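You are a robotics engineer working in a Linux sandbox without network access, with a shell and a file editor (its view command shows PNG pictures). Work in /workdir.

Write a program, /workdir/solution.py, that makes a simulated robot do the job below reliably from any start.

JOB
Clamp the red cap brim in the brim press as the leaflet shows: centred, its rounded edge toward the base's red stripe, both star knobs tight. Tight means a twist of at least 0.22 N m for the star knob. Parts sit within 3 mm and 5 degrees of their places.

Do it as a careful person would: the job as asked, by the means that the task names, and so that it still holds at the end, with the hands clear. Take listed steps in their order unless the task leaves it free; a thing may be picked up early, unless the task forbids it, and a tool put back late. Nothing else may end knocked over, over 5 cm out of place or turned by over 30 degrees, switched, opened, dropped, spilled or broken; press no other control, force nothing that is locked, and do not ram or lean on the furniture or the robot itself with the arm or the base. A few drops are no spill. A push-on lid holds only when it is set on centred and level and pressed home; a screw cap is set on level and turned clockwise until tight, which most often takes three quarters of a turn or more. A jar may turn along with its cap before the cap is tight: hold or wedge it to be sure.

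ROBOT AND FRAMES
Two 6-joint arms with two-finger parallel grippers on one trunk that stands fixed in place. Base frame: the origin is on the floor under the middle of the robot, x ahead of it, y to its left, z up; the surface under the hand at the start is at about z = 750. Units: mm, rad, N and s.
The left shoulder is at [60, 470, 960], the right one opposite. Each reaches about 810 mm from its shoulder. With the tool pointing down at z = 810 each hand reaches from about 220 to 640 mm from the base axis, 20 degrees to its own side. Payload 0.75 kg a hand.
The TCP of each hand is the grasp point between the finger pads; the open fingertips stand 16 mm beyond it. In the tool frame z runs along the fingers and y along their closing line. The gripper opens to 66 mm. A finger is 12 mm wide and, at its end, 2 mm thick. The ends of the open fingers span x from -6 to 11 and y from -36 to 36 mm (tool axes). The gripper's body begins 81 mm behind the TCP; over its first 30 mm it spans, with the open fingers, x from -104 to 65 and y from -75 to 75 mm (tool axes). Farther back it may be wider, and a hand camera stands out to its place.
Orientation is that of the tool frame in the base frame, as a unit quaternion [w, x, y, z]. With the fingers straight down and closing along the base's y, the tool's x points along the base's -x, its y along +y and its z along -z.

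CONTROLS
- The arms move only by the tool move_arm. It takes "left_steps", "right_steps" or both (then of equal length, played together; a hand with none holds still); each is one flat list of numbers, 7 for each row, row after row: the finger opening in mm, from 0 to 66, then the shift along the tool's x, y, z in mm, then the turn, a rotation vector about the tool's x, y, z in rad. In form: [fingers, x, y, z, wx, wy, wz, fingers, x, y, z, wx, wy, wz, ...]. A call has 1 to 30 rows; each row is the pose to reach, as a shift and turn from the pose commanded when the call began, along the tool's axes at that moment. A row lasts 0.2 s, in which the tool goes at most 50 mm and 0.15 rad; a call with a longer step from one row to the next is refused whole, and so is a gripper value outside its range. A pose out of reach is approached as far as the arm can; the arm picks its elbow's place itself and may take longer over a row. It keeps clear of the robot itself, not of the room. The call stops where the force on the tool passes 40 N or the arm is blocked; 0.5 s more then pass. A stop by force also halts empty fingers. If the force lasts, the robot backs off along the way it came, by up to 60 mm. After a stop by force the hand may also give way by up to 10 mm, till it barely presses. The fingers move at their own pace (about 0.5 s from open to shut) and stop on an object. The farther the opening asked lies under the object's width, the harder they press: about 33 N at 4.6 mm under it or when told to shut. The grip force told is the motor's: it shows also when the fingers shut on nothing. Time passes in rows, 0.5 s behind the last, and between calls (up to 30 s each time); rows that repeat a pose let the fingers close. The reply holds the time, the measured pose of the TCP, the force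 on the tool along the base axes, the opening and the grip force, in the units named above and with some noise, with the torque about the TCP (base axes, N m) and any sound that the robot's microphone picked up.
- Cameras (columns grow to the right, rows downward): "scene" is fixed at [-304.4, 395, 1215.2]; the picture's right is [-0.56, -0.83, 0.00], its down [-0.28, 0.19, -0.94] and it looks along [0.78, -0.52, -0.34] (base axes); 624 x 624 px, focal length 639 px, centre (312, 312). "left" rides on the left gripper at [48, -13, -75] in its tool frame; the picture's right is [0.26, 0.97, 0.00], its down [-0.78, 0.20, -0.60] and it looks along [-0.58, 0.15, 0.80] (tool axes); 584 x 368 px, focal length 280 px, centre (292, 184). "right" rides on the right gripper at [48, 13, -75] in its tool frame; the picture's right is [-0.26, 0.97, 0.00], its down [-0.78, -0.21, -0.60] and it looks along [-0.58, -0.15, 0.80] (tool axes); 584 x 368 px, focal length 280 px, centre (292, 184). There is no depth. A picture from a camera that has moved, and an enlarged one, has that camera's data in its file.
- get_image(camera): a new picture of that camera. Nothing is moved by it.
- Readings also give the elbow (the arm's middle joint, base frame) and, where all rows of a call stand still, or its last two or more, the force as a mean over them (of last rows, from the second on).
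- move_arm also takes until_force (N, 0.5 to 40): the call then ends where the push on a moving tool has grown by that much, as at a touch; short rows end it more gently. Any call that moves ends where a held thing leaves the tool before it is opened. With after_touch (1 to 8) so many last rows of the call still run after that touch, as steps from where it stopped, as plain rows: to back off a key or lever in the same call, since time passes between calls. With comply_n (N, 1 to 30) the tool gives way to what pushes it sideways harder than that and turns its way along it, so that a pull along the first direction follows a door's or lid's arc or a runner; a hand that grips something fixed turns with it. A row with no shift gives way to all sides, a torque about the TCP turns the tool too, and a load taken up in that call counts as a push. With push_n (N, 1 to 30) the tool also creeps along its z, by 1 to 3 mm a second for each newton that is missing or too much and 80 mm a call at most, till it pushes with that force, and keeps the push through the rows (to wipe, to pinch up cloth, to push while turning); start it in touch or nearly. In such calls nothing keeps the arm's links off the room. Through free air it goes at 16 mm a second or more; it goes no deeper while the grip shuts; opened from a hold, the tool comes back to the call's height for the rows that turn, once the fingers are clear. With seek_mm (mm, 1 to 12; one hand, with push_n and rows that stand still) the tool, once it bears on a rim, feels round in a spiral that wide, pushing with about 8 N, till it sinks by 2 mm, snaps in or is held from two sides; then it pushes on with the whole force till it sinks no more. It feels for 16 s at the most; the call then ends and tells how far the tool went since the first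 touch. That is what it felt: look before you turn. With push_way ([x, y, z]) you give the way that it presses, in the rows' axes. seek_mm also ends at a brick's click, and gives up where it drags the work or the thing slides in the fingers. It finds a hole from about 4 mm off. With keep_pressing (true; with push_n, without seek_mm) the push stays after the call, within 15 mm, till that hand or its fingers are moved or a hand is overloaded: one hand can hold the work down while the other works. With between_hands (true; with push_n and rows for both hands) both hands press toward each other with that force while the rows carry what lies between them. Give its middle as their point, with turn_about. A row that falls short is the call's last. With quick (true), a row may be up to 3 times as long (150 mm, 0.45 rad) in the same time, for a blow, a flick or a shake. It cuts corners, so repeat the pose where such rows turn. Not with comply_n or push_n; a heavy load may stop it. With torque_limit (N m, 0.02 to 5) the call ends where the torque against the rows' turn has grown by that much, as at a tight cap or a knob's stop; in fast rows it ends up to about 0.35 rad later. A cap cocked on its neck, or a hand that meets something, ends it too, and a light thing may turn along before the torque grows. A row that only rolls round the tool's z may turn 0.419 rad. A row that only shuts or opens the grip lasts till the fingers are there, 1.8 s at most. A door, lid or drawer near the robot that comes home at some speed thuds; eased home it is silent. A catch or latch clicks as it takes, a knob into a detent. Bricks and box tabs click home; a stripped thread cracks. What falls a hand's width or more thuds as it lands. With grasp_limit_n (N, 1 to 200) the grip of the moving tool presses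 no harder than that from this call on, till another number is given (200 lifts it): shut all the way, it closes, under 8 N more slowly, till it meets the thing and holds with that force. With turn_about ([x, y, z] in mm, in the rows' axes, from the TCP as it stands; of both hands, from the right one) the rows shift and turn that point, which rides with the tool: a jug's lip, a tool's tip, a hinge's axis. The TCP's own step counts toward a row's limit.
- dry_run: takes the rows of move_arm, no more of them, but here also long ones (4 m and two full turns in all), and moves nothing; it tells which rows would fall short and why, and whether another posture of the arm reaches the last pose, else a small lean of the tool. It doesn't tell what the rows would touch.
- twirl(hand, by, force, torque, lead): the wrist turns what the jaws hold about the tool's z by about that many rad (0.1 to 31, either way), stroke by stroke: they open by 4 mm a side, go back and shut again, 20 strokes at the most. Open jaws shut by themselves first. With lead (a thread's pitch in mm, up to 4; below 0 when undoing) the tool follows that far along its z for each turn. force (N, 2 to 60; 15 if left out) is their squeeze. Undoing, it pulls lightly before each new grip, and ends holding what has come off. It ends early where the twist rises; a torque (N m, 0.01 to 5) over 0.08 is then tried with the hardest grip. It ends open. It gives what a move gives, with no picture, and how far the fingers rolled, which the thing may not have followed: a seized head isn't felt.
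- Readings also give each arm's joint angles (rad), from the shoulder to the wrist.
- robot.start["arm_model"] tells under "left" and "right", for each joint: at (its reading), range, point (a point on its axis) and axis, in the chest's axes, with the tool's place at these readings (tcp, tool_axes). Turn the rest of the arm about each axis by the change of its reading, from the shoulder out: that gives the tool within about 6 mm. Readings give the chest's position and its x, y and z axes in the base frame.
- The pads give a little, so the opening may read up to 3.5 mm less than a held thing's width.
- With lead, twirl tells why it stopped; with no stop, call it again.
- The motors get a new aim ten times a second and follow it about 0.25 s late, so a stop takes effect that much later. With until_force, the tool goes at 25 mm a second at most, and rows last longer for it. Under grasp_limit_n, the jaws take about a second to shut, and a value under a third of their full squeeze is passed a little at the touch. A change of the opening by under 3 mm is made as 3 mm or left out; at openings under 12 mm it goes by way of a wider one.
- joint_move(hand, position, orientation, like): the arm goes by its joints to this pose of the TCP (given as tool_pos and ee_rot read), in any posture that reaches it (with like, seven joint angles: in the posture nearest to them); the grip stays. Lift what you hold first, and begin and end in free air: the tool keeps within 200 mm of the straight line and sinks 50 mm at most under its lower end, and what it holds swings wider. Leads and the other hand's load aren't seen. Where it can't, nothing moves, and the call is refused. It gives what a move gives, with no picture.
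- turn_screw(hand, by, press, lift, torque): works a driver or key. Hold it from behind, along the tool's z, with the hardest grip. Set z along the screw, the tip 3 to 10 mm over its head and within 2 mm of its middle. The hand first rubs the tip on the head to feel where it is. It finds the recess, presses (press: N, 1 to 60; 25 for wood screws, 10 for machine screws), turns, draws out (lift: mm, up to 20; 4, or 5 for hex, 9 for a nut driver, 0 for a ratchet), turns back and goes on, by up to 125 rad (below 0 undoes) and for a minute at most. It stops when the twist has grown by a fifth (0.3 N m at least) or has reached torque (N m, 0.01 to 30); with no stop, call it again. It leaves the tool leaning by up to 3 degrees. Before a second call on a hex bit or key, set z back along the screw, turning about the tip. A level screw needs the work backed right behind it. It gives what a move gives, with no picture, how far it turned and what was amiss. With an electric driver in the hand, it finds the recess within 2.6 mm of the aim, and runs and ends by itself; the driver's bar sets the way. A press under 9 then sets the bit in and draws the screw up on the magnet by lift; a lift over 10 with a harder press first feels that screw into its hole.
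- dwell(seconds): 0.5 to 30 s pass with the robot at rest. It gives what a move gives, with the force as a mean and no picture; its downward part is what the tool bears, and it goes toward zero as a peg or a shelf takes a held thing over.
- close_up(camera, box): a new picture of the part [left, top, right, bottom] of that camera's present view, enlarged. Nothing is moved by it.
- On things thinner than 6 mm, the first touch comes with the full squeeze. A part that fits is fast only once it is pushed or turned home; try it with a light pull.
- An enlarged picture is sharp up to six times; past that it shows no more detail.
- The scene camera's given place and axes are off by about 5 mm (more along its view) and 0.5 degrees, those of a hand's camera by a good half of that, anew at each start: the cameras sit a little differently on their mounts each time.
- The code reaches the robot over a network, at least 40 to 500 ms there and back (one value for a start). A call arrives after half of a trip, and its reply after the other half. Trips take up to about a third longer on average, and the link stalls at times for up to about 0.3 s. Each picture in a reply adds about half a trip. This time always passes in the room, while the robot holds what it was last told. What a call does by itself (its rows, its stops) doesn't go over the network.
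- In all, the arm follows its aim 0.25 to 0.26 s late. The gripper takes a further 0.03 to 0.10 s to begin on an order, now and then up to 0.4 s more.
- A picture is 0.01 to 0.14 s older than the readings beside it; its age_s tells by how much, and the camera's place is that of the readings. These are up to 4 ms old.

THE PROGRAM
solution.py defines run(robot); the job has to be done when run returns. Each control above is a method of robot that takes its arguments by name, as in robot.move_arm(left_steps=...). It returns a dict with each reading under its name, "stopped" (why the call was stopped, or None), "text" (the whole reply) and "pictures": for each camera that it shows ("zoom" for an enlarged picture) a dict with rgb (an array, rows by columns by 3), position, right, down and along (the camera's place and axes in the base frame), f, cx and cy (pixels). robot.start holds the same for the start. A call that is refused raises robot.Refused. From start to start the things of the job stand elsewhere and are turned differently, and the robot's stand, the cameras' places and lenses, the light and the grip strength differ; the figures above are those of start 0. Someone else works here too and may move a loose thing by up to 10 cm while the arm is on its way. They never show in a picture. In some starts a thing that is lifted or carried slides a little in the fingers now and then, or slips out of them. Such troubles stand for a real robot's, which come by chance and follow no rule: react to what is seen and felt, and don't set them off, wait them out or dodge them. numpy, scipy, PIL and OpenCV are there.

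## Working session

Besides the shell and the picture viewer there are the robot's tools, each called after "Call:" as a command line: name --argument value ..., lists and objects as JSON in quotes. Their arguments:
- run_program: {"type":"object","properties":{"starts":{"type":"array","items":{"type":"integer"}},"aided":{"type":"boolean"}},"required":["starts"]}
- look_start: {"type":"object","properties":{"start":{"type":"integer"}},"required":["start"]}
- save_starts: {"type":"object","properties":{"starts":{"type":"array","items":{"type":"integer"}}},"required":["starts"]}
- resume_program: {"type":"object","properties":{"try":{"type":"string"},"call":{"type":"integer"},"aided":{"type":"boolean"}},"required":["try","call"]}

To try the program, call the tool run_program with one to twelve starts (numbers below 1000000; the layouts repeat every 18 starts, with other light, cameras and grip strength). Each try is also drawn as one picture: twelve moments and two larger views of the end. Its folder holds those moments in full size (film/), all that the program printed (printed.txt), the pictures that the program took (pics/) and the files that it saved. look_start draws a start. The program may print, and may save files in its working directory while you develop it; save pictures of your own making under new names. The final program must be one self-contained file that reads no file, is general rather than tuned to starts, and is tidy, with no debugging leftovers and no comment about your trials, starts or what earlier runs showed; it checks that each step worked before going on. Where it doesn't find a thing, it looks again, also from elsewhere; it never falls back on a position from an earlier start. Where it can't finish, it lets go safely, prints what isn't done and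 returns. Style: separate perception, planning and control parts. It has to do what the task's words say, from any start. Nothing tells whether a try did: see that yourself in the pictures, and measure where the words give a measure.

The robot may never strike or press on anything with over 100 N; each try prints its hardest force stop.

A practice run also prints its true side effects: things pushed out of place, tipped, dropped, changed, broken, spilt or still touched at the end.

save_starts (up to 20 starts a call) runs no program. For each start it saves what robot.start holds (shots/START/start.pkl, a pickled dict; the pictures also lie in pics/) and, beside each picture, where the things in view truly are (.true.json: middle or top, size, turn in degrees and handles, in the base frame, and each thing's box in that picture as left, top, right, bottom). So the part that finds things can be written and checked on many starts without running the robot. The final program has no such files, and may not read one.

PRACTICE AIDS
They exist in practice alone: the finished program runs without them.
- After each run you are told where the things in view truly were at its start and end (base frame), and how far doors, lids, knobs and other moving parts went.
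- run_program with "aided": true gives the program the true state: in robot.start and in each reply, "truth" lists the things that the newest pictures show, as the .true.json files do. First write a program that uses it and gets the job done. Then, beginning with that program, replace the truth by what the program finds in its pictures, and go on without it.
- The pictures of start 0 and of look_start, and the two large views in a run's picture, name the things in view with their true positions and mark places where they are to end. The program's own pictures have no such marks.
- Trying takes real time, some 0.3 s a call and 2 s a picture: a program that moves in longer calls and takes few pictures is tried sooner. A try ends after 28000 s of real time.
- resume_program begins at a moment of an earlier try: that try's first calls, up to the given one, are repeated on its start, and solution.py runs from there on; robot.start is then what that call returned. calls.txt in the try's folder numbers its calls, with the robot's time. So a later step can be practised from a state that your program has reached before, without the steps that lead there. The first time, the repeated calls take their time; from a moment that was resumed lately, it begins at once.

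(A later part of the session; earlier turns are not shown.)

```bash
cd /workdir; cat src/50_planning.py
```

```text
# ======================================================================================
# Planning: what is in the way, and how the arms get past it
# ======================================================================================

def finger_points(*openings):
    """Points along the fingers' long edges and faces."""
    levels = np.array(FINGER_TIP + FINGER_ROOT)[::-1]
    z = np.array([16, 12, 7, 1, -6, -15, -25, -36, -50, -66])
    back, front, inner, outer = (np.interp(z, levels[:, 0], column) for column in levels.T[1:])
    edges = [(back, inner), (front, inner), (back, outer), (front, outer), ((back + front) / 2, outer)]
    return np.vstack([np.c_[x, side * (y + opening / 2), z][:10 if i == 0 else 2]
                      for i, opening in enumerate(openings) for x, y in edges for side in (1, -1)])


# Centres of 12 mm balls that fill out the near side of the gripper's body and its cameras.
BODY_POINTS = np.array([(x, y, -93) for x in np.linspace(-92, 53, 8) for y in np.linspace(-63, 63, 7)]
                       + [(x, y, z) for x, z in ((-120, -125), (-120, -150), (55, -125)) for y in (-25, 0, 25)]
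                       + [(0, y, z) for y in (-45, 45) for z in (-130, -170, -210)]
                       + [(50, y, -77) for y in (-22, 0, 22)])


class Terrain:
    """The heights of all that stands on the table. Where it was not seen to be bare, it counts as cluttered."""

    CLUTTER = 90.0
    MARGINS = ((0, 12), (2, 16), (4, 22), (8, 30), (16, 36), (28, 44))   # of fingers and of BODY_POINTS

    def __init__(self, world, known, edge, without=None):
        self.heights = np.full(TABLE_GRID.shape, TABLE, np.float32)
        for thing in world.things:
            if thing is not without and thing.parent not in HANDS:
                points = carry(world.pose(thing), thing.kind.cloud)
                np.maximum.at(self.heights, TABLE_GRID.index(points), points[:, 2].astype(np.float32))
        self.heights = cv2.morphologyEx(self.heights, cv2.MORPH_CLOSE, np.ones((3, 3), np.uint8))
        x = TABLE_GRID.point(*np.indices(known.shape))[..., 0]
        cluttered = ~known & ((x < STAND_FRONT) | (x > edge + 16))
        self.heights[cluttered] = np.maximum(self.heights[cluttered], TABLE + self.CLUTTER)
        self.known, self.maps = known, {}

    def fence_off(self, points, shoulder):
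        """Bar these points of one arm, and all that lies behind them, to the arm with this shoulder."""
        points = np.vstack([points, shoulder + 3 * (points - shoulder)])[:, :2]
        hull = cv2.convexHull(((points - TABLE_GRID.low) / TABLE_GRID.cell).astype(np.int32)[:, [1, 0]].copy())
        barred = cv2.fillConvexPoly(np.zeros(TABLE_GRID.shape, np.uint8), hull, 1)
        self.heights[cv2.dilate(barred, disc(12)) > 0], self.maps = TABLE + 1000, {}

    def grown(self, margin):
        if margin not in self.maps:
            self.maps[margin] = cv2.dilate(self.heights, disc(margin / TABLE_GRID.cell)) + margin - 1.5
        return self.maps[margin]

    def room(self, tools, near_points):
        """How many of the margins the gripper keeps at each pose; `near_points` ride with the tool."""
        if len(tools) > 1000:
            return np.concatenate([self.room(part, near_points) for part in np.array_split(tools, 4)])
        tools, kept = tools.astype(np.float32), True
        for points, margins in zip((near_points, BODY_POINTS), zip(*self.MARGINS)):
            points = carry(tools, points.astype(np.float32))
            cells = np.ravel_multi_index(TABLE_GRID.index(points), TABLE_GRID.shape)
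            kept = kept & np.array([(points[..., 2] > self.grown(m).ravel()[cells]).all(-1) for m in margins])
        return kept.sum(0)

    @cached_property
    def free_radius(self):
        """How far each cell lies from the nearest step in height."""
        steps = cv2.morphologyEx(self.heights, cv2.MORPH_GRADIENT, np.ones((3, 3), np.uint8)) > 1.5
        flat = self.known & ~steps & (self.heights < TABLE + BOARD_TOP + 2)
        return ndimage.distance_transform_edt(flat) * TABLE_GRID.cell


class Reach:
    """What one arm can reach, and by which way."""

    def __init__(self, world, hand):
        self.world, self.hand, self.model = world, hand, world.arms[hand]

    @property
    def shoulder(self):
        return carry(self.world.stand(self.hand), self.model.shoulder[None])[0]

    def strain(self, tools):
        """What each tool pose costs the arm: little in mid range, infinite beyond it."""
        q = self.world.joints_for(self.hand, tools)
        bends = q[..., [2, 4]]
        fine = ((q > self.model.low + 0.12) & (q < self.model.high - 0.12)).all(-1) & (bends > 0.28).all(-1)
        return np.where(fine, 16 * (np.maximum(0.62 - bends, 0) ** 2).sum(-1) + 0.08 * q[..., 5] ** 2, np.inf)

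    def raised(self, tool, heights):
        """The pose raised by each height, and drawn in where the arm is too short for that."""
        tools = shift(z=heights) @ tool
        wrist = carry(tools, np.array([[0, 0, -self.model.lengths[2]]]))[..., 0, :] - self.shoulder
        longest = max(0.975 * self.model.lengths[:2].sum(), norm(wrist[0]))
        excess = np.maximum(norm(wrist[:, :2]) - np.sqrt(np.maximum(longest ** 2 - wrist[:, 2] ** 2, 0)), 0)
        return shift(*(-excess[:, None] * unit(wrist[:, :2])).T) @ tools

    def backed(self, tool, distance, terrain, near_points):
        """The pose drawn back along the fingers, or raised where there is no room or reach for that."""
        way = tool @ shift(z=-np.linspace(0, distance, 12))
        room = terrain.room(way, near_points)
        if np.isfinite(self.strain(way[-1])) and room[-1] >= 3 and room.min() >= np.clip(room[0], 2, 4):
            return way[-1]
        return self.raised(tool, np.array([0, distance]))[1]

    def line(self, start, end):
        """Joint readings that take the tool straight from one pose to another."""
        twist = offset(start, end)
        shares = np.linspace(0, 1, 2 + int(norm(twist[:3]) / 12))[1:, None]
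        return self.checked(self.world.joints_for(self.hand, start @ nudge(shares * twist)))

    def checked(self, path):
        if not ((path > self.model.low + 0.03) & (path < self.model.high - 0.03)).all():
            raise Trouble(f"the way leads out of the {self.hand} arm's reach")
        return path

    def route(self, goal, terrain, near_points):
        """Joint readings up, across and down to a tool pose, as low as leaves good room."""
        ends, options = (self.world.pose(self.hand), goal), []
        for level in min(end[2, 3] for end in ends) + np.array([0, 25, 50, 75, 100, 130, 160, 200, 250]):
            lifts = [self.raised(end, np.linspace(0, max(level - end[2, 3], 0), 5)) for end in ends]
            up, down = self.world.joints_for(self.hand, np.array(lifts))
            path = np.vstack([up[1:], down[::-1]])
            if ((path > self.model.low + 0.03) & (path < self.model.high - 0.03)).all():
                across = self.world.tool(self.hand, np.linspace(up[-1], down[-1], 60))
                options.append((terrain.room(across, near_points).min(), -level, path))
        room, _, path = max(options, key=lambda option: option[:2], default=(0, 0, None))
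        if room < 3:
            raise Trouble(f"the {self.hand} arm finds no clear way")
        return path

    def viewpoints(self, view, points, need, count, terrain=None, way=(0, 0)):
        """Tool poses whose pictures, masked like `view`, cover the points according to need; best square to `way`."""
        x, y, z, yaw, lean = (a.ravel() for a in np.meshgrid(
            np.arange(240, 530, 70), self.shoulder[1] - np.sign(self.shoulder[1]) * np.arange(0, 560, 60),
            [TABLE + 260] + [TABLE + 170] * (terrain is not None), np.arange(12) * WHOLE / 12, [-0.5, -0.25, 0, 0.3]))
        tools = shift(x, y, z) @ tool_down(yaw, lean)
        tools = tools[self.strain(tools) < 0.7]
        if terrain:
            tools = tools[terrain.room(tools, finger_points(WIDE_OPEN)) == len(terrain.MARGINS)]
        if not len(tools):
            raise Trouble(f"the {self.hand} hand finds no place to look from")
        cameras, chosen = tools @ self.world.mount(self.hand), []
        shown = np.vstack([view.shows(carry(part, points), 250 if terrain else 400).astype(np.float32)
                           for part in np.array_split(inv(cameras), 20)])
        shown *= 1 - 0.9 * (unit(cameras[:, :2, 3] - points[:, :2].mean(0)) @ way)[:, None] ** 2
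        for _ in range(count):
            best = np.argmax(shown @ need)
            chosen.append(tools[best])
            need = need * (1 - 0.5 * shown[best])
            shown[norm(tools[:, :3, 3] - tools[best, :3, 3]) < 80] *= 0.7
            shown[best] = 0
        return chosen


# ======================================================================================
# Planning: grasps, and places to change them
# ======================================================================================

@dataclass(eq=False)
class Seat:
    """A place for a thing: its pose in `parent`, and heights above that pose."""
    kind: Kind
    local: np.ndarray
    entry: float = 0.0      # where it may first touch on the way down
    drop: float = 1.0       # where it is let go
    parent: Thing = None
    thing: Thing = None     # what sits there
    done: bool = False

    @property
    def on_stud(self):
        return self.parent is not None and self.kind not in (LOWER, BRIM)

    def probes(self):
        """The seat, then places on a spiral round it at which to feel for its mouth."""
        count = np.arange({BRIM: 3, WASHER: 8}.get(self.kind, 18) if self.parent else 3)
        radius = 0.85 * np.sqrt(count) * (len(count) > 3)
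        along, across = (1.4, 0.7) if self.kind.grip.spins == 2 else (1, 1)
        steps = shift(along * radius * np.cos(2.4 * count), across * radius * np.sin(2.4 * count))
        return [replace(self, local=self.local @ step) for step in steps @ turn_z(0.003 * radius * np.sin(1.7 * count))]


class Errand:
    """The cheapest way to get a thing to its seat, putting it down for a new grasp where need be."""

    ROOM_COSTS = np.array([np.inf, 5, 2, 0.7, 0, 0, 0])
    RISE, LIFTS = 25.0, (0, 2, 4, 7)
    TIP = 1.15              # rad by which a mould is rolled to pass its balance

    def __init__(self, world, reaches, terrain, thing, seat):
        self.world, self.reaches, self.terrain, self.thing, self.seat = world, reaches, terrain, thing, seat
        self.kind, self.grip = thing.kind, thing.kind.grip
        self.fingers = finger_points(self.grip.opening, self.grip.width + 6)

    def costs(self, poses, holds, rise, most_slant=0.16):
        """For each hand, pose, twin and hold, the cost of having the tool there and `rise` above."""
        local = (self.kind.twins[:, None] @ holds).reshape(-1, 4, 4)
        down, slant = -poses[:, 2, :3] @ local[:, :3, 2].T, np.abs(poses[:, 2, :3] @ local[:, :3, 1].T)
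        i, j = np.nonzero((down > 0.55) & (slant < np.maximum(slant.min(1, keepdims=True) + 0.05, most_slant)))
        tools = poses[i] @ local[j]
        cost = np.array([np.maximum(reach.strain(tools), reach.strain(shift(z=rise) @ tools))
                         for reach in self.reaches.values()]) + 3 * np.arccos(np.minimum(down[i, j], 1)) ** 2
        reached = np.isfinite(cost).any(0)
        cost[:, reached] += self.ROOM_COSTS[self.terrain.room(tools[reached], self.fingers)]
        out = np.full((len(HANDS),) + down.shape, np.inf)
        out[:, i, j] = cost + 6 * slant[i, j]
        return out.reshape(len(HANDS), len(poses), -1, len(holds))

    def seat_costs(self, seat, holds):
        """As `costs`, at a seat. A knob goes on its stud only when held along the tool's axis."""
        T = shift(z=seat.drop + 1) @ self.world.pose(seat.parent) @ seat.local
        cost = self.costs(T[None], holds, max(seat.entry - seat.drop, 0) + self.RISE)[:, 0]
        if self.kind is KNOB and seat.parent:
            star = carry(inv(holds), np.array([[0, 0, self.grip.station]]))[:, 0]
            cost[..., (holds[:, 2, 2] > -np.cos(0.1)) | (np.abs(star[:, 0]) > 2.5)] = np.inf
        return cost

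    @cached_property
    def stopovers(self):
        """Resting poses on free, flat places. Beyond the boards, clear things could stand unseen."""
        grid, terrain, kind = TABLE_GRID, self.terrain, self.kind
        boards = [self.world.all(board)[0].local for board in (BRIM_BOARD, CLAMP_BOARD)]
        places, sides = grid.point(*np.nonzero(terrain.free_radius > 32)), [board[1, 3] for board in boards]
        reached = np.min([norm(places - reach.shoulder[:2]) for reach in self.reaches.values()], 0) <= 600
        places = places[reached & (places[:, 1] >= min(sides) - 70) & (places[:, 1] <= max(sides) + 70)]
        aside = np.abs(places[:, 1] - self.world.pose(self.seat.parent)[1, 3])
        places = places[np.argsort(aside / 10 - np.minimum(terrain.free_radius[grid.index(places)], 60), kind="stable")]
        poses, ends = [], np.abs(kind.surface[0][:, 0]) > 80   # the upper mould's ends may jut over lower ground
        while len(poses) < 400 and len(places):
            floor, count = terrain.heights[grid.index(places[0])], len(poses)
            for roll, period in kind.rests[:{KNOB: 3, SLEEVE: 2}.get(kind, 1)]:
                yaws = np.arange(0, period - 0.01, WHOLE / 12) if roll or self.grip.spins < 3 else np.zeros(1)
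                tried = kind.resting(roll, heading(boards[1][:3, 0]) + yaws, *places[0], floor)
                under = grid.index(carry(tried, kind.surface[0]))
                free = (terrain.free_radius[under] > 10) | (ends & (terrain.grown(10)[under] < floor + 10))
                poses += list(tried[free.all(1)])
            places = places[norm(places - places[0]) >= (45 if len(poses) > count else 12)]
        return np.reshape(poses, (-1, 4, 4))

    @cached_property
    def tables(self):
        """The cost of each hand and hold at each stopover, and the cost of going on from each."""
        holds, fees = self.grip.holds
        at = self.costs(shift(z=1) @ self.stopovers, holds, self.RISE).min(2)
        togo = self.seat_costs(self.seat, holds).min(1)
        bother = self.grip.bother + 2 * (self.kind is WASHER) * (self.stopovers[:, 2, 3] < TABLE + 4)   # grey on grey
        for _ in range(2):
            onward = (at + (togo + fees)[:, None]).min((0, 2)) + bother
            togo = np.minimum(togo, (at + onward[:, None]).min(1, initial=np.inf))
        return togo, onward

    def grasp(self, shunned=()):
        """The hand, and the tool's pose in the thing's axes, with which to take it up; None if it is hemmed in."""
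        holds, fees = self.grip.holds
        T = self.world.pose(self.thing)
        level = turn_z(np.arctan2(-T[2, 0], T[2, 1]) * (self.grip.spins > 2 and abs(T[2, 2]) < 0.95))
        points = carry(T, self.kind.surface[0])
        sunk = np.clip(self.terrain.heights[TABLE_GRID.index(points)].min() - points[:, 2].min(), 0, 5)
        here = self.costs((shift(z=sunk) @ T @ level)[None], holds, self.RISE, 0.5)[:, 0] + fees
        if np.isinf(here.min()):
            return None
        local = level @ self.kind.twins[:, None] @ holds
        for tool in shunned:
            here += 3 * (norm(offset(tool, T @ local.reshape(-1, 4, 4)) / np.repeat([25, 0.4], 3)) < 1
                         ).reshape(local.shape[:2])
        total = here + self.seat_costs(self.seat, holds).min(1)[:, None]
        if total.min() > here.min() + self.grip.bother + 1:
            total = here + self.tables[0][:, None]
        if np.isinf(total.min()):
            raise Trouble(f"no hand can bring the {self.kind.name} to its place")
        hand, twin, hold = np.unravel_index(total.argmin(), total.shape)
        return HANDS[hand], local[twin, hold]

    def effort(self, tools, fingers):
        """For each hand, the cost of having the tool at these poses."""
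        room = self.terrain.room(tools.reshape(-1, 4, 4), fingers).reshape(tools.shape[:-2])
        return np.array([np.maximum(reach.strain(tools), reach.strain(shift(z=self.RISE) @ tools))
                         for reach in self.reaches.values()]) + self.ROOM_COSTS[room]

    def rollover(self):
        """For a mould that has fallen over: a hand, a hold, the opening, and the pose from which it tips back."""
        T = self.world.pose(self.thing)
        roll = np.copysign(HALF if T[2, 2] < -0.7 else QUARTER, T[2, 1])
        cloud, plans = carry(turn_x(roll), self.kind.cloud), [(np.inf,)]
        tipped = self.kind.twins @ self.kind.resting(roll - np.copysign(self.TIP, roll), 0, 0, 0, np.c_[[1, 7, 18]])
        poses = self.stopovers[:, None, None] @ tipped
        onward = np.minimum(self.tables[1], 100)[:, None, None] + tipped[..., 2, 3]
        top = cloud[np.abs(cloud[:, 0]) < 6, 2].max()
        for x, yaw, tilt in itertools.product((0, -16, 16, -32, 32, -48, 48), (0, HALF), np.linspace(-0.5, 0.5, 5)):
            left, right = np.sort(cloud[np.abs(cloud[:, 0] - x) < 6, 1])[[0, -1]]
            hold = turn_x(-roll) @ shift(x, (left + right) / 2, top) @ tool_down(yaw, tilt) @ shift(-3, 0, -6)
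            opening = min(right - left + 24, WIDE_OPEN)
            here = self.effort(T @ hold[None], finger_points(opening)) + 3 * tilt ** 2 + abs(x) / 15
            if np.isfinite(here.min()) and len(poses):
                cost = here + (self.effort(poses @ hold, finger_points(opening)) + onward).reshape(len(HANDS), -1)
                hand, place = np.unravel_index(cost.argmin(), cost.shape)
                plans.append((cost.min(), HANDS[hand], hold, opening, poses.reshape(-1, 4, 4)[place]))
        cost, *plan = min(plans, key=lambda plan: plan[0])
        if np.isinf(cost):
            raise Trouble(f"no hand can turn the {self.kind.name} upright")
        return plan

    def pinch(self):
        """For a thing that is hemmed in: a hand, a hold that leans sideways to clear the obstacle, and the way out."""
        T, rolls = self.world.pose(self.thing), np.array([-0.45, -0.35, -0.25, 0.25, 0.35, 0.45])
        yaw, roll, tilt = (a.ravel() for a in np.meshgrid(np.arange(2) * HALF, rolls, np.linspace(-0.5, 0.5, 7)))
        local = shift(z=self.grip.station) @ turn_x(roll) @ tool_down(yaw, tilt) @ shift(-3, 0, -6)
        cost = self.effort(T @ local, self.fingers) + 10 * roll ** 2 + 3 * tilt ** 2
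        hand, best = np.unravel_index(cost.argmin(), cost.shape)
        if np.isinf(cost.min()):
            raise Trouble(f"no hand can take hold of the {self.kind.name}")
        return HANDS[hand], local[best], -np.sign(roll[best]) * self.RISE * unit(T[:2, 1])

    def destination(self, aside=False):
        """The seat or a stopover, so turned and with such a drop that the thing can be let go there as it is held."""
        hand, holds = HANDS.index(self.thing.parent), inv(self.thing.local)[None]
        options = [(np.inf, None, 0)]
        for lift in self.LIFTS:
            if not aside and self.seat.drop + lift <= self.seat.entry - 2:
                seat = replace(self.seat, drop=self.seat.drop + lift)
                cost = self.seat_costs(seat, holds)[hand, :, 0] + lift
                options.append((cost.min(), seat, cost.argmin()))
        if min(option[0] for option in options) > self.grip.bother + 1 and len(self.stopovers):
            for lift in self.LIFTS:
                cost = self.costs(shift(z=1 + lift) @ self.stopovers, holds, self.RISE)[hand, :, :, 0]
                cost += np.minimum(self.tables[1], 100)[:, None] + lift
                best, twin = np.unravel_index(cost.argmin(), cost.shape)
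                options.append((cost.min(), Seat(self.kind, self.stopovers[best], drop=1 + lift), twin))
        _, seat, twin = min(options, key=lambda option: option[0])
        return replace(seat, local=seat.local @ self.kind.twins[twin]) if seat else self.dump(hand)

    def dump(self, hand):
        """For a thing that lies badly in the fingers: a place close over a stopover, where it can fall flat."""
        yaw, lean = (a.ravel() for a in np.meshgrid(np.arange(12) * WHOLE / 12, np.linspace(-0.5, 0.5, 5)))
        turns, held = tool_down(yaw, lean), self.thing.local
        points = np.vstack([self.fingers, carry(held, self.kind.surface[0][::4])])
        x, y, _ = self.kind.middle_at(turns @ held).T
        places = np.unique(self.kind.middle_at(self.stopovers)[:, :2].round(), axis=0)
        tools = (shift(*places.T, self.terrain.heights[TABLE_GRID.index(places)])[:, None]
                 @ shift(-x, -y, 3 - carry(turns, points)[..., 2].min(1)) @ turns)
        cost = self.effort(tools, points)[hand] + 3 * lean ** 2 - 6 * np.abs((turns @ held)[:, 2, 2])
        if np.isinf(cost.min(initial=np.inf)):
            raise Trouble(f"the {self.kind.name} cannot be set down as it is held")
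        return Seat(self.kind, tools.reshape(-1, 4, 4)[cost.argmin()] @ held)


# ======================================================================================
# Planning: a place for the base
# ======================================================================================

class BasePlanner:
    """The base is too heavy to lift, but slides when drawn by a stud. States are (x, y, yaw)."""

    UPRIGHT_REACH, DRAG_REACH = 560.0, 675.0   # from the shoulder, with the tool upright and leant
    GYRATION, STEP = 111.0, 12.0
    CELL = (10, 10, 0.07)                      # within which states count as the same
    MISSES = ((8, 0, 0), (-8, 0, 0), (0, 8, 0), (0, -8, 0))   # by which a drag may end off its aim
    HEIGHT, OPENING, LEAD = 42.0, 36.0, 25.0   # of the grip on the stud; how far the command runs ahead
    RIM = np.array([(x, y, 0) for x in np.linspace(-135, 135, 9) for y in (-42, 0, 42) if y or abs(x) == 135])

    def __init__(self, world, reaches, terrain, seats):
        self.world, self.reaches, self.terrain, self.seats = world, reaches, terrain, seats
        self.shoulders = np.array([reach.shoulder[:2] for reach in reaches.values()])
        bare = terrain.known & (terrain.heights < TABLE + 2)
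        self.gap = (ndimage.distance_transform_edt(bare) - ndimage.distance_transform_edt(~bare)) * TABLE_GRID.cell

    @staticmethod
    def lever(states, x):
        return np.asarray(x)[..., None] * np.stack([np.cos(states[:, 2]), np.sin(states[:, 2])], -1)

    @classmethod
    def drawn(cls, states, stud, step):
        """The states after a stud was drawn by a short step."""
        lever = cls.lever(states, stud)
        turn = (lever[:, 0] * step[:, 1] - lever[:, 1] * step[:, 0]) / (STUD_X ** 2 + cls.GYRATION ** 2)
        states = states + np.c_[lever + step, turn]
        return states - np.c_[cls.lever(states, stud), 0 * turn]

    def clearance(self, states):
        """How far the base keeps from other things and the table's edge; below 0 it juts over them."""
        return self.gap[TABLE_GRID.index(carry(shift(*states.T[:2]) @ turn_z(states[:, 2]), self.RIM))].min(1)

    def awkwardness(self, states):
        """How far the tools would have to lean at the seats, and how many things would change hands."""
        gap = self.clearance(states)
        total = np.maximum(25 - gap, 0) / 15 + np.maximum(-5 - gap, 0)
        backs = inv(shift(*states.T[:2]) @ turn_z(states[:, 2]))
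        for thing in (thing for thing in self.world.things if thing.kind in (SLEEVE, KNOB) and not thing.parent):
            local = carry(backs, thing.kind.middle_at(thing.local)[None])[:, 0, :2]
            total += np.maximum(75 - norm(np.maximum(np.abs(local) - (130, 30), 0)), 0) / 15
        for seat in self.seats:
            ways = states[:, :2] + self.lever(states, seat.local[0, 3]) - self.shoulders[:, None]
            along = np.abs((ways * self.lever(states, 1)).sum(-1)) if seat.kind.grip.spins < 3 else norm(ways)
            with np.errstate(invalid="ignore"):
                beyond = along - np.sqrt(self.UPRIGHT_REACH ** 2 - norm(ways) ** 2 + along ** 2 + 1e-6)
            beyond = np.nan_to_num(beyond, nan=500)
            cost = (np.maximum(beyond + 25, 0) / 25) ** 2 if seat.kind is KNOB else (np.maximum(beyond, 0) / 90) ** 2
            cost += 3 * np.maximum(beyond - (10 if seat.kind is KNOB else 110), 0)
            places = [self.world.pose(thing)[:2, 3] for thing in self.world.all(seat.kind)]
            own = norm(self.shoulders - np.mean(places, 0)).argmin()
            change = seat.kind.grip.bother if seat.kind.small else 30   # there is seldom room to put a large thing
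            total += np.minimum(cost[own], cost[1 - own] + change)
        return total

    def fan_out(self, states, tightest):
        """All drags from these states that keep this clearance: whence, stud and shift, the state after, the cost."""
        index, stud, way = (a.ravel() for a in np.meshgrid(
            np.arange(len(states)), (-STUD_X, STUD_X), np.arange(24) * WHOLE / 24))
        states, cost, step = states[index], np.zeros(len(index)), self.STEP * np.c_[np.cos(way), np.sin(way)]
        hands, found = np.ones((len(states), len(HANDS)), bool), []
        for count in range(1, 22):
            ways = (states[:, :2] + self.lever(states, stud))[:, None] - self.shoulders
            outward = (unit(ways) * unit(step)[:, None]).sum(-1)
            hands &= norm(ways) < self.DRAG_REACH - 40 * outward ** 2
            states = self.drawn(states, stud, step)
            gap = self.clearance(states)
            cost = cost + self.STEP / 200 + (np.maximum(22 - gap, 0) / 25) ** 2
            fine = (gap >= tightest) & hands.any(1)
            index, states, cost, stud, step, hands = (a[fine] for a in (index, states, cost, stud, step, hands))
            found += [(index, np.c_[stud, count * step], states, cost)] * (count > 2)
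        return (np.concatenate(parts) for parts in zip(*found))

    def drags(self, start, fee):
        """First drags (stud's x, shift) of the best plans, each drag costing `fee`; None is to stay."""
        states, spent, firsts, tried = start[None], np.zeros(1), np.zeros((1, 3)), []
        tightest = min(self.clearance(states)[0] - 2, 8)
        plans = [(self.awkwardness(states), firsts)]
        for depth in range(7):
            index, drags, states, cost = self.fan_out(states, tightest)
            spent, firsts = spent[index] + cost + fee, firsts[index] if depth else drags
            order = np.argsort(spent)
            cells, kept = np.unique(np.round(states[order] / self.CELL) @ (1e6, 1e3, 1), return_index=True)
            states, spent, firsts = (a[order[kept]] for a in (states, spent, firsts))
            totals = spent + np.mean([self.awkwardness(states + miss) for miss in self.MISSES], 0)
            plans.append((totals, firsts))
            hopeful = spent + fee < min(totals.min(initial=np.inf) for totals, _ in plans)
            order = np.flatnonzero(hopeful & ~np.isin(cells, tried))
            order = order[np.argsort(spent[order])[:1200]]
            states, spent, firsts, tried = states[order], spent[order], firsts[order], np.r_[tried, cells[order]]
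        totals, firsts = (np.concatenate(parts) for parts in zip(*plans))
        order = np.argsort(totals)
        order = order[np.sort(np.unique(firsts[order], axis=0, return_index=True)[1])]
        return [(first[0], first[1:]) if first[0] else None for first in firsts[order[:40]]]

    def hold(self, base, stud, step):
        """The hand, and the tool's pose in the base's axes, that pushes the stud with a pad; or None."""
        yaw, lean = (a.ravel() for a in np.meshgrid(np.arange(36) * WHOLE / 36, np.arange(-0.6, 0.61, 0.1)))
        local = shift(stud, 0, self.HEIGHT) @ tool_down(yaw, lean) @ shift(-2, 0, -4)
        tools = self.world.pose(base) @ local
        askew = np.arccos(np.minimum(np.abs(tools[:, :2, 1] @ unit(step)), 1))
        cost = np.where(askew < 0.8, 3 * askew ** 2 + 3 * lean ** 2, np.inf)
        for share in (0, 0.5, 1):
            cost += Errand.ROOM_COSTS[self.terrain.room(shift(*share * step) @ tools, finger_points(self.OPENING))]
        moves = (shift(), shift(z=75), shift(*(step + self.LEAD * unit(step))), shift(*step, 75))
        cost = cost + [np.max([reach.strain(move @ tools) for move in moves], 0) for reach in self.reaches.values()]
        hand, best = np.unravel_index(cost.argmin(), cost.shape)
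        return (HANDS[hand], local[best]) if np.isfinite(cost.min()) else None

    def next_drag(self, base, fee):
        """The hand, hold, stud and shift of the best drag that can be done; None if it had best stay."""
        for drag in self.drags(state_of(self.world.pose(base)), fee):
            if drag is None:
                break
            if hold := self.hold(base, *drag):
                return *hold, *drag
        return None


def state_of(T):
    return np.r_[T[:2, 3], heading(T[:3, 0])]
```

```bash
cd /workdir; sed -n '262,270p' runs/039_start320/calls.txt | cut -c1-200; echo; sed -n '209,218p' runs/039_start275/calls.txt | cut -c1-200; for s in 276 273 81 73; do echo "=== $s"; awk '/SET_DOWN upper/,/LET_GO/' runs/039_start$s/trace.txt | grep -v "see \|watch" | cut -c1-160 | head -60; done
```

```text
262 558.8 s move_arm
263 558.9 s get_image
264 565.3 s move_arm
265 565.3 s get_image
266 568.7 s move_arm
267 568.8 s get_image
268 569.6 s get_image
269 570.4 s get_image
270 573.2 s move_arm

209 435.4 s get_image
210 439.4 s move_arm
211 439.5 s get_image
212 444.2 s move_arm
213 447.9 s move_arm
214 447.9 s get_image
215 448.5 s get_image
216 449.2 s get_image
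217 451.6 s move_arm
218 451.7 s get_image
=== 276
[162 379s] SET_DOWN upper mould upper mould
[163 384s]   at right [373.  -32.6 884.6] miss [-1.3  2.5  1.4] tilt 0 F [0.7, 0.9, 1.4] op 39.4
[165 389s]   at left [239.8 169.7 920.6] miss [-0.2 -0.3  0.6] tilt 17 F [1.4, -0.5, 2.9] op 66.0
[169 395s]   at right [376.3 -36.2 865.1] miss [ 1.1 -0.2  1.9] tilt 0 F [1.0, 1.6, 1.1] op 39.4
[172 400s]   at right [374.1 -33.8 864.4] miss [-0.1  1.8  1.3] tilt 0 F [0.9, 1.4, 0.7] op 39.4
[175 405s]   at right [375.8 -36.2 865. ] miss [1.3 0.6 2.1] tilt 0 F [0.7, 1.4, 1.8] op 39.4
[178 410s]   at right [371.7 -36.4 861. ] miss [-1.4 -0.5 -2. ] tilt 0 F [-4.2, -5.2, -0.9] op 39.4
[180 410s]   lined [-2.8 -1.4 28. ] held [ 5.  -0.5 44.7] [-0. -0. -1.]
[181 413s]   push right [373.  -34.2 857.4] miss [1.4 2.3 8.5] tilt 0 F [-0.6, -0.8, 10.6]
[182 415s]   at right [372.2 -35.4 881.1] miss [-0.9 -1.2 -2. ] tilt 0 F [-0.1, 0.2, -6.6] op 39.4
[185 420s]   at right [373.  -32.8 865. ] miss [-0.4  1.   2.2] tilt 0 F [1.4, 1.6, 1.0] op 39.4
[188 425s]   at right [375.3 -34.4 864.7] miss [0.3 1.2 1.6] tilt 0 F [-1.0, 0.2, 1.1] op 39.4
[191 430s]   at right [375.2 -35.3 864.2] miss [1.2 0.3 1.3] tilt 0 F [0.1, 0.2, 1.2] op 39.4
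[194 435s]   at right [372.2 -33.5 864.3] miss [-0.7  1.3  1.2] tilt 0 F [-0.5, -0.5, 1.2] op 39.4
[196 435s]   lined [-1.6  0.8 31.3] held [ 4.7 -0.6 44.6] [-0.  0. -1.]
[197 438s]   push right [372.8 -32.4 857.5] miss [0.6 1.2 8.6] tilt 1 F [2.3, 2.7, 13.0]
[198 440s]   at right [372.  -33.1 880.6] miss [-0.7 -0.6 -2.4] tilt 0 F [0.5, -1.1, -5.7] op 39.4
[201 444s]   at right [373.9 -34.6 864.2] miss [0.7 0.6 1.5] tilt 0 F [0.2, 1.6, 0.9] op 39.4
[204 450s]   at right [375.6 -35.2 865.2] miss [1.7 1.4 2.3] tilt 0 F [1.6, 2.0, 0.2] op 39.4
[207 454s]   at right [375.  -36.3 864.2] miss [2.1 1.  1.2] tilt 1 F [0.0, 1.2, 2.0] op 39.4
[209 454s]   lined [ 0.9  0.  31.5] held [ 5.  -0.6 44.6] [ 0.  0. -1.]
[210 458s]   push right [375.1 -36.7 850.2] miss [ 0.1 -0.3  1.4] tilt 1 F [1.8, 1.3, 0.9]
[213 462s]   at right [373.8 -35.3 834.9] miss [-0.1  0.7  0.1] tilt 0 F [-2.7, -4.2, 0.1] op 39.4
[213 462s] LET_GO upper mould upper mould
=== 273
[291 657s] SET_DOWN upper mould upper mould
[292 661s]   at right [364.3 101.7 880.8] miss [-3.4 -0.8 -3.4] tilt 22 F [-6.3, -12.4, -1.5] op 39.4
[294 666s]   at left [520.  290.7 920. ] miss [-0.   0.1  0. ] tilt 17 F [-9.1, 2.6, -0.7] op 66.0
[298 671s]   at right [368.1 103.7 868.4] miss [-0.1  0.2  0.2] tilt 22 F [2.2, 4.0, 1.3] op 39.4
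[300 671s]   lined [ 0.1  0.5 30.4] held [16.9  0.3 46. ] [-0.38 -0.   -0.93]
[301 674s]   push right [368.2 103.7 855.4] miss [ 0.1 -0.1  1.2] tilt 22 F [1.7, 1.8, 1.7]
[304 677s]   at right [367.2 102.6 845.5] miss [2.  3.2 5.1] tilt 23 F [8.3, 17.4, -2.4] op 39.4
[305 679s]   at right [366.6 102.3 886. ] miss [-0.6 -0.3 -2.3] tilt 23 F [0.5, 1.4, -5.9] op 39.4
[308 683s]   at right [366.3  99.8 869.6] miss [ 1.  -0.5  1.1] tilt 23 F [2.0, 2.6, 0.7] op 39.4
[311 686s]   at right [366.8 102.2 869.3] miss [ 1.1 -0.   1.1] tilt 23 F [1.0, 1.1, 2.4] op 39.4
[313 686s]   lined [ 0.1  0.  31. ] held [17.2  0.4 46. ] [-0.38 -0.01 -0.92]
[314 689s]   push right [367.  102.7 856.1] miss [0.2 0.5 1.8] tilt 23 F [1.7, 1.9, 2.0]
[317 692s]   at right [366.8 102.4 848.7] miss [2.9 3.9 8.2] tilt 25 F [10.6, 18.5, -2.4] op 39.4
[318 694s]   at right [366.4 102.2 887. ] miss [-0.4 -0.2 -1.3] tilt 24 F [0.8, 0.5, -5.5] op 39.4
[321 698s]   at right [368.  105.3 868.6] miss [-1.4  1.   0.2] tilt 24 F [1.6, 3.2, 2.9] op 39.4
[324 702s]   at right [369.4 102.1 868.9] miss [0.6 0.9 0.7] tilt 24 F [0.7, 2.5, 1.6] op 39.4
[327 707s]   at right [367.5 101.2 870. ] miss [-0.3  0.1  1.9] tilt 24 F [0.0, 1.8, 1.2] op 39.4
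[329 707s]   lined [-0.6 -0.5 31.9] held [18.   0.5 45.6] [-0.41 -0.01 -0.91]
[330 709s]   push right [368.1 102.4 854.6] miss [0.6 1.3 0.4] tilt 24 F [0.3, 1.4, 1.4]
[333 713s]   at right [367.9 102.2 844.6] miss [-0.1  0.2  4.3] tilt 23 F [-7.1, -12.3, -0.4] op 39.4
[333 713s] LET_GO upper mould upper mould
=== 81
[179 370s] SET_DOWN upper mould upper mould
[180 374s]   at right [353.5 -20.6 885.8] miss [ 0.3 -0.4  1.5] tilt 1 F [0.6, 0.9, 1.7] op 39.4
[182 378s]   at left [239.6 172.1 919.4] miss [-0.4 -0.6 -0.6] tilt 17 F [0.7, -1.5, 3.1] op 66.0
[186 382s]   at right [355.2 -20.9 864.6] miss [ 1.2 -0.1  0.6] tilt 1 F [1.0, 0.9, 0.9] op 39.4
[189 386s]   at right [353.6 -20.8 864.3] miss [0.4 0.  0.2] tilt 1 F [0.4, 0.5, 1.6] op 39.4
[191 386s]   lined [ 0.1 -0.2 30.2] held [ 2.2 -0.6 45.2] [ 0.01  0.01 -1.  ]
[192 389s]   push right [353.4 -20.5 850.9] miss [-0.2  0.4  0.8] tilt 1 F [-0.2, 0.9, 1.2]
[195 392s]   at right [354.7 -21.3 836.2] miss [-0.   0.5  0.7] tilt 0 F [0.1, 0.1, 1.3] op 39.4
[195 392s] LET_GO upper mould upper mould
=== 73
[218 441s] SET_DOWN upper mould upper mould
[219 447s]   at right [378.5 -22.8 885.3] miss [-0.1  0.7  1.8] tilt 0 F [1.0, 2.0, 0.8] op 39.5
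[221 451s]   at left [240.6 228.1 918.5] miss [ 0.6  1.7 -1.4] tilt 17 F [-0.1, 0.6, 3.6] op 66.0
[225 454s]   at right [379.4 -22.5 865.3] miss [1.8 0.1 2. ] tilt 1 F [0.9, 1.4, 1.0] op 39.5
[228 459s]   at right [377.6 -21.8 864.5] miss [1.1 1.1 0.8] tilt 1 F [1.7, 1.1, 1.0] op 39.5
[231 463s]   at right [377.9 -22.6 865.5] miss [1.3 1.1 1.7] tilt 1 F [1.7, 1.5, 0.9] op 39.5
[233 463s]   lined [-0.3  0.8 31.9] held [ 3.4 -0.6 45.1] [ 0.    0.02 -1.  ]
[234 466s]   push right [377.8 -22.9 848.4] miss [-0.1 -0.4 -1.3] tilt 1 F [2.0, -0.1, 1.2]
[237 468s]   at right [377.8 -22.4 836.8] miss [0.3 0.1 1.3] tilt 2 F [0.0, -0.2, 2.5] op 39.5
[237 468s] LET_GO upper mould upper mould
```

```bash
cd /workdir; cat src/60_control.py; cat src/70_job.py; cat src/00_head.py
```

```text
# ======================================================================================
# Control
# ======================================================================================

class Link:
    """The robot; passes each new reading on to the world's estimate."""

    def __init__(self, robot, world):
        self.robot, self.world, self.reply = robot, world, robot.start
        self.arms = {hand: Arm(self, hand) for hand in HANDS}

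    def call(self, name, **arguments):
        try:
            reply = getattr(self.robot, name)(**arguments)
        except self.robot.Refused as refusal:
            raise Trouble(f"{name} was refused: {refusal}") from refusal
        if "left_opening" in reply:
            self.reply = reply
            self.world.follow({hand: arm.read(reply) for hand, arm in self.world.arms.items()})
        return reply


class Arm:
    """One arm. Its soft joints trail their commands, so each command leads by the expected lag.

    The lag has a part from the arm's weight and a part from friction, which opposes the motion.
    """

    SAG = np.array([0, 0.023, 0.011, 0.004, 0.005, 0])
    FRICTION = np.array([0.0047, 0.005, 0.004, 0.002, 0.002, 0.005])
    FRICTION_BY_LOAD = np.array([0, 0.009, 0.003, 0, 0, 0])
    SMALLEST_STEP = np.array([0.0003, 0.001, 0.002, 0.001, 0.0005, 0.001])
    GIVE = np.array([0, 5.5, 6, 20, 20, 0]) * 1e-6   # rad for each N mm of a load

    def __init__(self, link, hand):
        self.link, self.world, self.hand = link, link.world, hand
        self.model = self.world.arms[hand]
        self.aim, self.in_step = None, False   # the commanded joint angles; whether they are known exactly
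        self.opening, self.squeeze = WIDE_OPEN, 200

    @property
    def q(self):
        return self.world.last_joints[self.hand]

    @property
    def tool(self):
        return self.world.pose(self.hand)

    def reading(self, name):
        return self.link.reply[f"{self.hand}_{name}"]

    @property
    def held(self):
        return next((thing for thing in self.world.things if thing.parent == self.hand), None)

    @property
    def twist(self):
        """The torque against a clockwise turn of the tool, with the last joint's friction."""
        return -self.model.tool(self.q)[:3, 2] @ self.reading("wrist_torque")

    def lag(self, q, way):
        loads = self.model.loads(q)
        lag = way * (self.FRICTION + self.FRICTION_BY_LOAD * np.abs(loads)) - self.SAG * loads
        if self.held:
            screws = self.model.screws(np.atleast_2d(q)[-1])
            levers = screws[2] + np.cross(screws[3:].T, self.model.tool(np.atleast_2d(q)[-1])[:3, 3])[:, 2]
            lag = lag + self.GIVE * levers * self.held.kind.grip.weight
        return lag

    def jump(self, q):
        """Go by the robot's own joint move, after which the commanded pose is known exactly."""
        T = self.model.tool(q)
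        self.link.call("joint_move", hand=self.hand, position=T[:3, 3].tolist(),
                       orientation=np.roll(Rotation.from_matrix(T[:3, :3]).as_quat(), 1).tolist(),
                       like=self.model.as_read(q).tolist())
        self.aim, self.in_step = q, True

    def send(self, commands, **options):
        """Play commanded joint angles, one set a row."""
        for part in np.array_split(commands, -(-len(commands) // 30)):
            rows = offset(self.model.tool(self.aim), self.model.tool(part))
            steps = np.c_[np.full(len(rows), self.opening), rows].ravel().tolist()
            reply = self.link.call("move_arm", **{self.hand + "_steps": steps}, grasp_limit_n=self.squeeze, **options)
            self.aim = part[-1]
            if any("out of reach" in name for name in reply):
                self.in_step = False
            if reply["stopped"]:
                for arm in self.link.arms.values():   # a stop resets the commands of both
                    arm.lose_step()
                raise Stopped(f"the {self.hand} arm was stopped: {reply['stopped']}")

    def paced(self, commands, speed):
        """Rows along a dense path of commands, easing in and out, at up to `speed` mm a row."""
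        tools = self.model.tool(commands)
        steps = offset(tools[:-1], tools[1:])
        rows = np.maximum(norm(steps[:, :3]) / speed, norm(steps[:, 3:]) / min(0.006 * speed, 0.14))
        rows = np.r_[0, np.cumsum(rows + 1e-9)]
        count = np.arange(int(rows[-1]) + 3)
        ramp = np.cumsum(np.minimum(np.minimum(count, count[::-1]) + 0.5, 1.5))
        return np.transpose([np.interp(ramp / ramp[-1] * rows[-1], rows, joint) for joint in commands.T])

    def follow(self, path, speed=40.0):
        """Move through these joint readings, straight in the joints between them."""
        corners = np.vstack([self.q, path])
        commands, way, lag = [self.aim[None]], np.zeros(6), self.aim - self.q
        for start, end in zip(corners, corners[1:]):
            way = np.where(np.abs(end - start) > self.SMALLEST_STEP, np.sign(end - start), way)
            dense = np.linspace(start, end, 2 + int(np.abs(end - start).max() / 0.02))
            commands.append(dense + np.where(way != 0, self.lag(dense, way), lag))
        self.send(self.paced(np.vstack(commands), speed))

    def carry_on(self, path, speed):
        """Go on the way the arm last went, keeping the lead that the command has now."""
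        self.send(self.paced(np.vstack([self.q, path]) + self.aim - self.q, speed))

    def lose_step(self):
        self.aim, self.in_step = self.q, False

    def pull_to(self, q, speed=12.0):
        """Move the command on to these joint readings, whether or not the tool can follow."""
        self.send(self.paced(np.linspace(self.aim, q + self.lag(q, 0), 9), speed))

    def relax(self):
        """Stop pulling or pressing on what the tool touches."""
        self.pull_to(self.q, 20)

    def float_through(self, path, **options):
        """Go through these joint readings, one a row, with a lead for the arm's weight alone."""
        self.send(path + self.lag(path, 0), **options)

    def open(self, opening):
        self.opening = opening
        self.send(self.aim[None])

    def shut(self, force):
        self.opening, self.squeeze = 0.0, force
        self.send(np.tile(self.aim, (3, 1)))

    def roll(self, angle, step):
        """Turn the last joint alone, by about `step` a row."""
        angles = np.linspace(0, angle, 2 + int(abs(angle) / step))[1:]
        self.send(self.aim + np.outer(angles, np.eye(6)[5]))


# ======================================================================================
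# The job
# ======================================================================================

class Job:
    """The leaflet's steps."""

    def __init__(self, robot):
        self.worker = Worker(robot)
        self.world, self.eyes = self.worker.world, self.worker.eyes
        studs = (STUD_X, -STUD_X)
        bar = PLATE_TOP + SLEEVE_LENGTH + BAR_TOP - BAR_BOTTOM
        self.seats = ([Seat(LOWER, shift(z=PLATE_TOP), 4.5), Seat(BRIM, shift(z=28.9), 3)]
                      + [Seat(SLEEVE, shift(x, 0, PLATE_TOP), STUD_TOP - PLATE_TOP, 3) for x in studs]
                      + [Seat(UPPER, shift(z=bar - BAR_TOP), STUD_TOP - PLATE_TOP - SLEEVE_LENGTH, 2)]
                      + [Seat(WASHER, shift(x, 0, bar), STUD_TOP - bar, 4) for x in studs]
                      + [Seat(KNOB, shift(x, 0, bar + WASHER_THICKNESS), 8, 6) for x in studs])
        self.base_placed_at = None

    @property
    def base(self):
        return self.world.all(BASE)[0]

    def seats_for(self, kind):
        return [seat for seat in self.seats if seat.kind is kind]

    def errand(self, thing, seat):
        return Errand(self.world, self.worker.reaches, self.worker.terrain(thing), thing, seat)

    # ---- trouble

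    def attempt(self, step, subject, tries):
        """Repeat a step until it reports success, setting things right after each trouble."""
        troubles = [None]
        for _ in range(tries):
            try:
                if troubles[-1]:
                    self.recover(troubles[-1], subject)
                if step():
                    return
                troubles.append(None)
            except Trouble as trouble:
                print(f"Trouble: {trouble}.")
                troubles.append(trouble)
                if not isinstance(trouble, Lost) and list(map(str, troubles[-3:])) == [str(trouble)] * 3:
                    break
        raise Trouble(f"the {subject.kind.name} would not go to its place")

    def recover(self, trouble, thing):
        """Get the hand clear, and see where the thing is now."""
        worker = self.worker
        lost = thing.parent in HANDS and not worker.feel(thing)
        worker.back_off(thing.kind.grip.opening if thing.kind.grip else BasePlanner.OPENING)
        if isinstance(trouble, Lost):
            thing, lost = trouble.thing, True
        if lost or (thing.parent not in HANDS and not worker.look_at(thing, 2)):
            ways = {KNOB: shift(z=[1, 7]), WASHER: [shift(), *turn_z(np.arange(6)) @ shift(z=7) @ turn_x(0.55)]}
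            seats = [self.base.local @ seat.local @ way for seat in self.seats_for(thing.kind)
                     for way in ways.get(thing.kind, [shift()])]
            last = self.world.pose(thing)
            worker.refind(thing, [last] + seats)
            if norm(thing.kind.middle_at(thing.local) - thing.kind.middle_at(last)) < 3:   # only hard to see
                thing.plainness = max(thing.plainness - 0.25, 0.5)

    # ---- checks

    def offset(self, thing, seat):
        """The twist from a seat to a thing."""
        twists = offset(self.base.local @ seat.local, self.world.pose(thing) @ thing.kind.twins)
        return twists[norm(twists[:, 3:]).argmin()]

    def miss(self, thing, seat):
        """How far a thing lies from its seat, as a share of what is put up with."""
        miss = self.offset(thing, seat)
        turn = norm(miss[3:]) / 0.07 if thing.kind.grip.spins < 3 else norm(miss[3:5]) / 0.25
        across, up = (4, {KNOB: 12, SLEEVE: 8}.get(thing.kind, 4)) if seat.on_stud else (2.5, 2.5)
        return max(norm(miss[:2]) / across, miss[2] / up, -miss[2] / 5, turn)

    def sits(self, thing, seat, share=1.0):
        """Whether a thing sits in its seat; the brim and doubtful cases are measured from two more sides."""
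        miss = self.miss(thing, seat)
        if miss < 3 and (thing.kind is BRIM or miss > 0.8 * share):
            if thing.kind is BRIM and miss < 1.5:   # on the mould, it can only have slid and turned
                local = seat.local @ nudge(self.offset(thing, seat) * (1, 1, 0, 0, 0, 1))
                self.world.put(thing, self.base, local, spread_of(BRIM, local, 1.5, 0.3, 0.01, 0.02))
            else:
                self.world.loosen(thing, spread_of(thing.kind, thing.local, 1.5, 1.5, 0.02, 0.02))
            if not self.worker.look_at(thing, 2):
                raise Lost(thing)
            miss = self.miss(thing, seat)
        return miss < share

    def check_brim(self, slack):
        """The brim lies loose: centre it if it has crept sideways, and uncover it if it has to be laid anew."""
        brim, upper, washer = (self.seats_for(kind)[0] for kind in (BRIM, UPPER, WASHER))
        brim.done, rounds = upper.done, itertools.count()

        def step():
            brim.done = self.sits(brim.thing, brim, 1.1 if upper.done else 0.9) or washer.done
            along, aside = self.offset(brim.thing, brim)[:2]
            if next(rounds) > 2 or not slack < abs(aside) < 8 or abs(along) > 8:
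                return True
            if grasp := self.errand(brim.thing, brim).grasp():
                self.worker.centre(*grasp, brim, aside)
            return not grasp

        try:
            self.attempt(step, brim.thing, 6)
        except Trouble:
            self.worker.back_off(WIDE_OPEN)
        if not brim.done and upper.done:
            upper.done = False
            self.attempt(lambda: self.move(upper.thing, upper, [], aside=True), upper.thing, 4)

    # ---- the steps

    def survey(self):
        """Look over the table, then over the boards and what lies round them, then for what is still missing."""
        worker, eyes = self.worker, self.eyes
        worker.begin()
        views = [eyes.look("scene")]
        points = np.mgrid[170:760:25, -480:500:25, TABLE + 10:TABLE + 11].reshape(3, -1).T

        def near(x, y, along, across):
            return np.exp(-((points[:, 0] - x) / along) ** 2 - ((points[:, 1] - y) / across) ** 2)

        for width in (260, 500):
            for hand, y in zip(HANDS, (200, -200)):
                views += worker.tour(hand, points, near(430, y, width, width), 4)
            if eyes.find_landmarks(views):
                break
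        else:
            raise Trouble("the two boards are nowhere to be seen")
        boards, between = [eyes.home(BRIM), eyes.home(KNOB)], eyes.home(BASE)
        for hand in reversed(HANDS):
            own = min(boards, key=lambda place: norm(place - worker.reaches[hand].shoulder))
            views += worker.tour(hand, points, 2 * near(*own[:2], 190, 130) + near(*between[:2], 190, 100), 4)
        eyes.find_all(views)
        for kind in (BASE, LOWER, BRIM, UPPER, SLEEVE, WASHER, KNOB):
            while self.world.missing(kind):
                views = worker.find(kind, views)
        for seat in self.seats:
            seat.parent = self.base
            seat.thing = self.world.all(seat.kind)[self.seats_for(seat.kind).index(seat)]

    def place_base(self):
        """Slide the base to where upright tools reach its studs."""
        worker, base, fees = self.worker, self.base, iter(1.5 * 1.25 ** np.arange(12))

        def step():
            drag = BasePlanner(self.world, worker.reaches, worker.terrain(base), self.seats).next_drag(base, next(fees))
            return drag is None or worker.drag(base, *drag)

        self.attempt(step, base, 12)
        self.base_placed_at = base.local

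    def move(self, thing, seat, shunned, aside=False):
        """Take a thing up and set it down, in its seat or on the way there."""
        worker = self.worker
        if thing.parent not in HANDS:
            errand = self.errand(thing, seat)
            if not (grasp := errand.grasp(shunned)):
                if thing.kind in RIGID and self.world.pose(thing)[2, 2] < 0.9:
                    worker.roll_over(thing, *errand.rollover())
                else:
                    worker.draw_clear(thing, *errand.pinch())
                return False
            shunned.append(self.world.pose(thing) @ grasp[1])
            worker.take(thing, *grasp)
        place = self.errand(thing, seat).destination(aside)
        worker.set_down(thing, place)
        worker.let_go(thing, place)
        return True

    def fill(self, seat):
        """Bring a thing to its seat and see that it sits there."""
        thing, shunned, held = seat.thing, [], []

        def step():
            held.append(thing.parent in HANDS)
            if seat.kind is LOWER and norm(offset(self.base_placed_at, self.base.local)[:3]) > 20:
                if held[-1]:
                    self.move(thing, seat, shunned, aside=True)
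                self.place_base()
                return False
            share = 0.7 if thing.kind is BRIM and len(held) < 4 else 1
            if not held[-1] and self.sits(thing, seat, share):
                return True
            self.move(thing, seat, shunned, aside=held[-1] and (thing.kind is WASHER or any(held[-2:-1])))
            return self.sits(thing, seat, share)

        self.attempt(step, thing, 14)
        if thing.parent is not seat.parent:
            local = inv(self.base.local) @ self.world.pose(thing)
            self.world.put(thing, self.base, local, spread_of(thing.kind, local, 1, 1, 0.02, 0.02))

    def screw_on(self, seat):
        self.fill(seat)
        if seat is self.seats[-1]:
            self.check_brim(1.3)
        self.attempt(lambda: self.worker.tighten(seat) if self.miss(seat.thing, seat) < 2 else self.fill(seat),
                     seat.thing, 7)

    def inspect(self):
        """Look the finished press over; a step counts as done only if its thing still sits."""
        for seat in self.seats:
            self.world.loosen(seat.thing, spread_of(seat.kind, seat.thing.local, 1, 0.5, 0.01, 0.01))
        self.worker.look_at(self.base, 3)
        for seat in self.seats:
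            seat.done = self.miss(seat.thing, seat) < 1.2

    def work(self):
        self.survey()
        self.place_base()
        for _ in range(2 * len(self.seats)):
            seat = next((seat for seat in self.seats if not seat.done), None)
            if seat is None:
                self.check_brim(2.2)
                return self.inspect()
            if seat.kind is KNOB:
                self.screw_on(seat)
            else:
                self.fill(seat)
            seat.done = True
            if seat in (self.seats_for(SLEEVE)[-1], self.seats_for(UPPER)[0]):
                self.check_brim(1.3)

    def leave(self):
        """Put down what is still held and take the hands away."""
        worker = self.worker
        for seat in self.seats:
            with suppress(Trouble):
                if seat.thing and worker.feel(seat.thing):
                    self.move(seat.thing, seat, [], aside=True)
            with suppress(Trouble):
                if seat.thing and worker.feel(seat.thing):
                    worker.drop_off(seat.thing.parent)
        for _ in range(2):
            with suppress(Trouble):
                worker.back_off(WIDE_OPEN)
            with suppress(Trouble):
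                worker.park()


def run(robot):
    job = Job(robot)
    try:
        job.work()
    except (Trouble, ValueError, IndexError) as trouble:
        print(f"Giving up: {trouble}.")
    job.leave()
    undone = [seat.kind.name for seat in job.seats if not seat.done]
    print("Not done: " + ", ".join(undone) + "." if undone else "The brim is clamped.")
"""Clamp the cap brim in the brim press.

The order is the leaflet's: lower mould, brim, two sleeves, upper mould, two washers, two knobs.

  Geometry    rigid motions, the arms' kinematics and the shapes of the things
  Perception  finds the things in the hand cameras' pictures and calibrates the arms on them
  Planning    chooses grasps, regrasps, camera poses, paths and a place for the base
  Control     moves the arms, closes the loop on the readings, grips and screws
  Job         the steps, each one checked before the next

Units are mm, rad and N. A pose is a 4 x 4 matrix. A twist is a shift and a rotation vector.
"""
import itertools
from contextlib import suppress
from dataclasses import dataclass, field, replace
from functools import cached_property

import cv2
import numpy as np
from scipy import ndimage
from scipy.spatial.transform import Rotation

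HANDS = ("left", "right")
TABLE = 750.0
STAND_FRONT, STAND_TOP = 178.0, 835.0   # of the bench that carries the arms
Y, Z = np.eye(3)[1:]


class Trouble(Exception):
    """A step did not work out; the message says what was seen or felt."""


class Stopped(Trouble):
    """A move ended early."""


class Lost(Trouble):
    """A thing is not where it was thought to be."""

    def __init__(self, thing):
        super().__init__(f"the {thing.kind.name} is not where it should be")
        self.thing = thing
```

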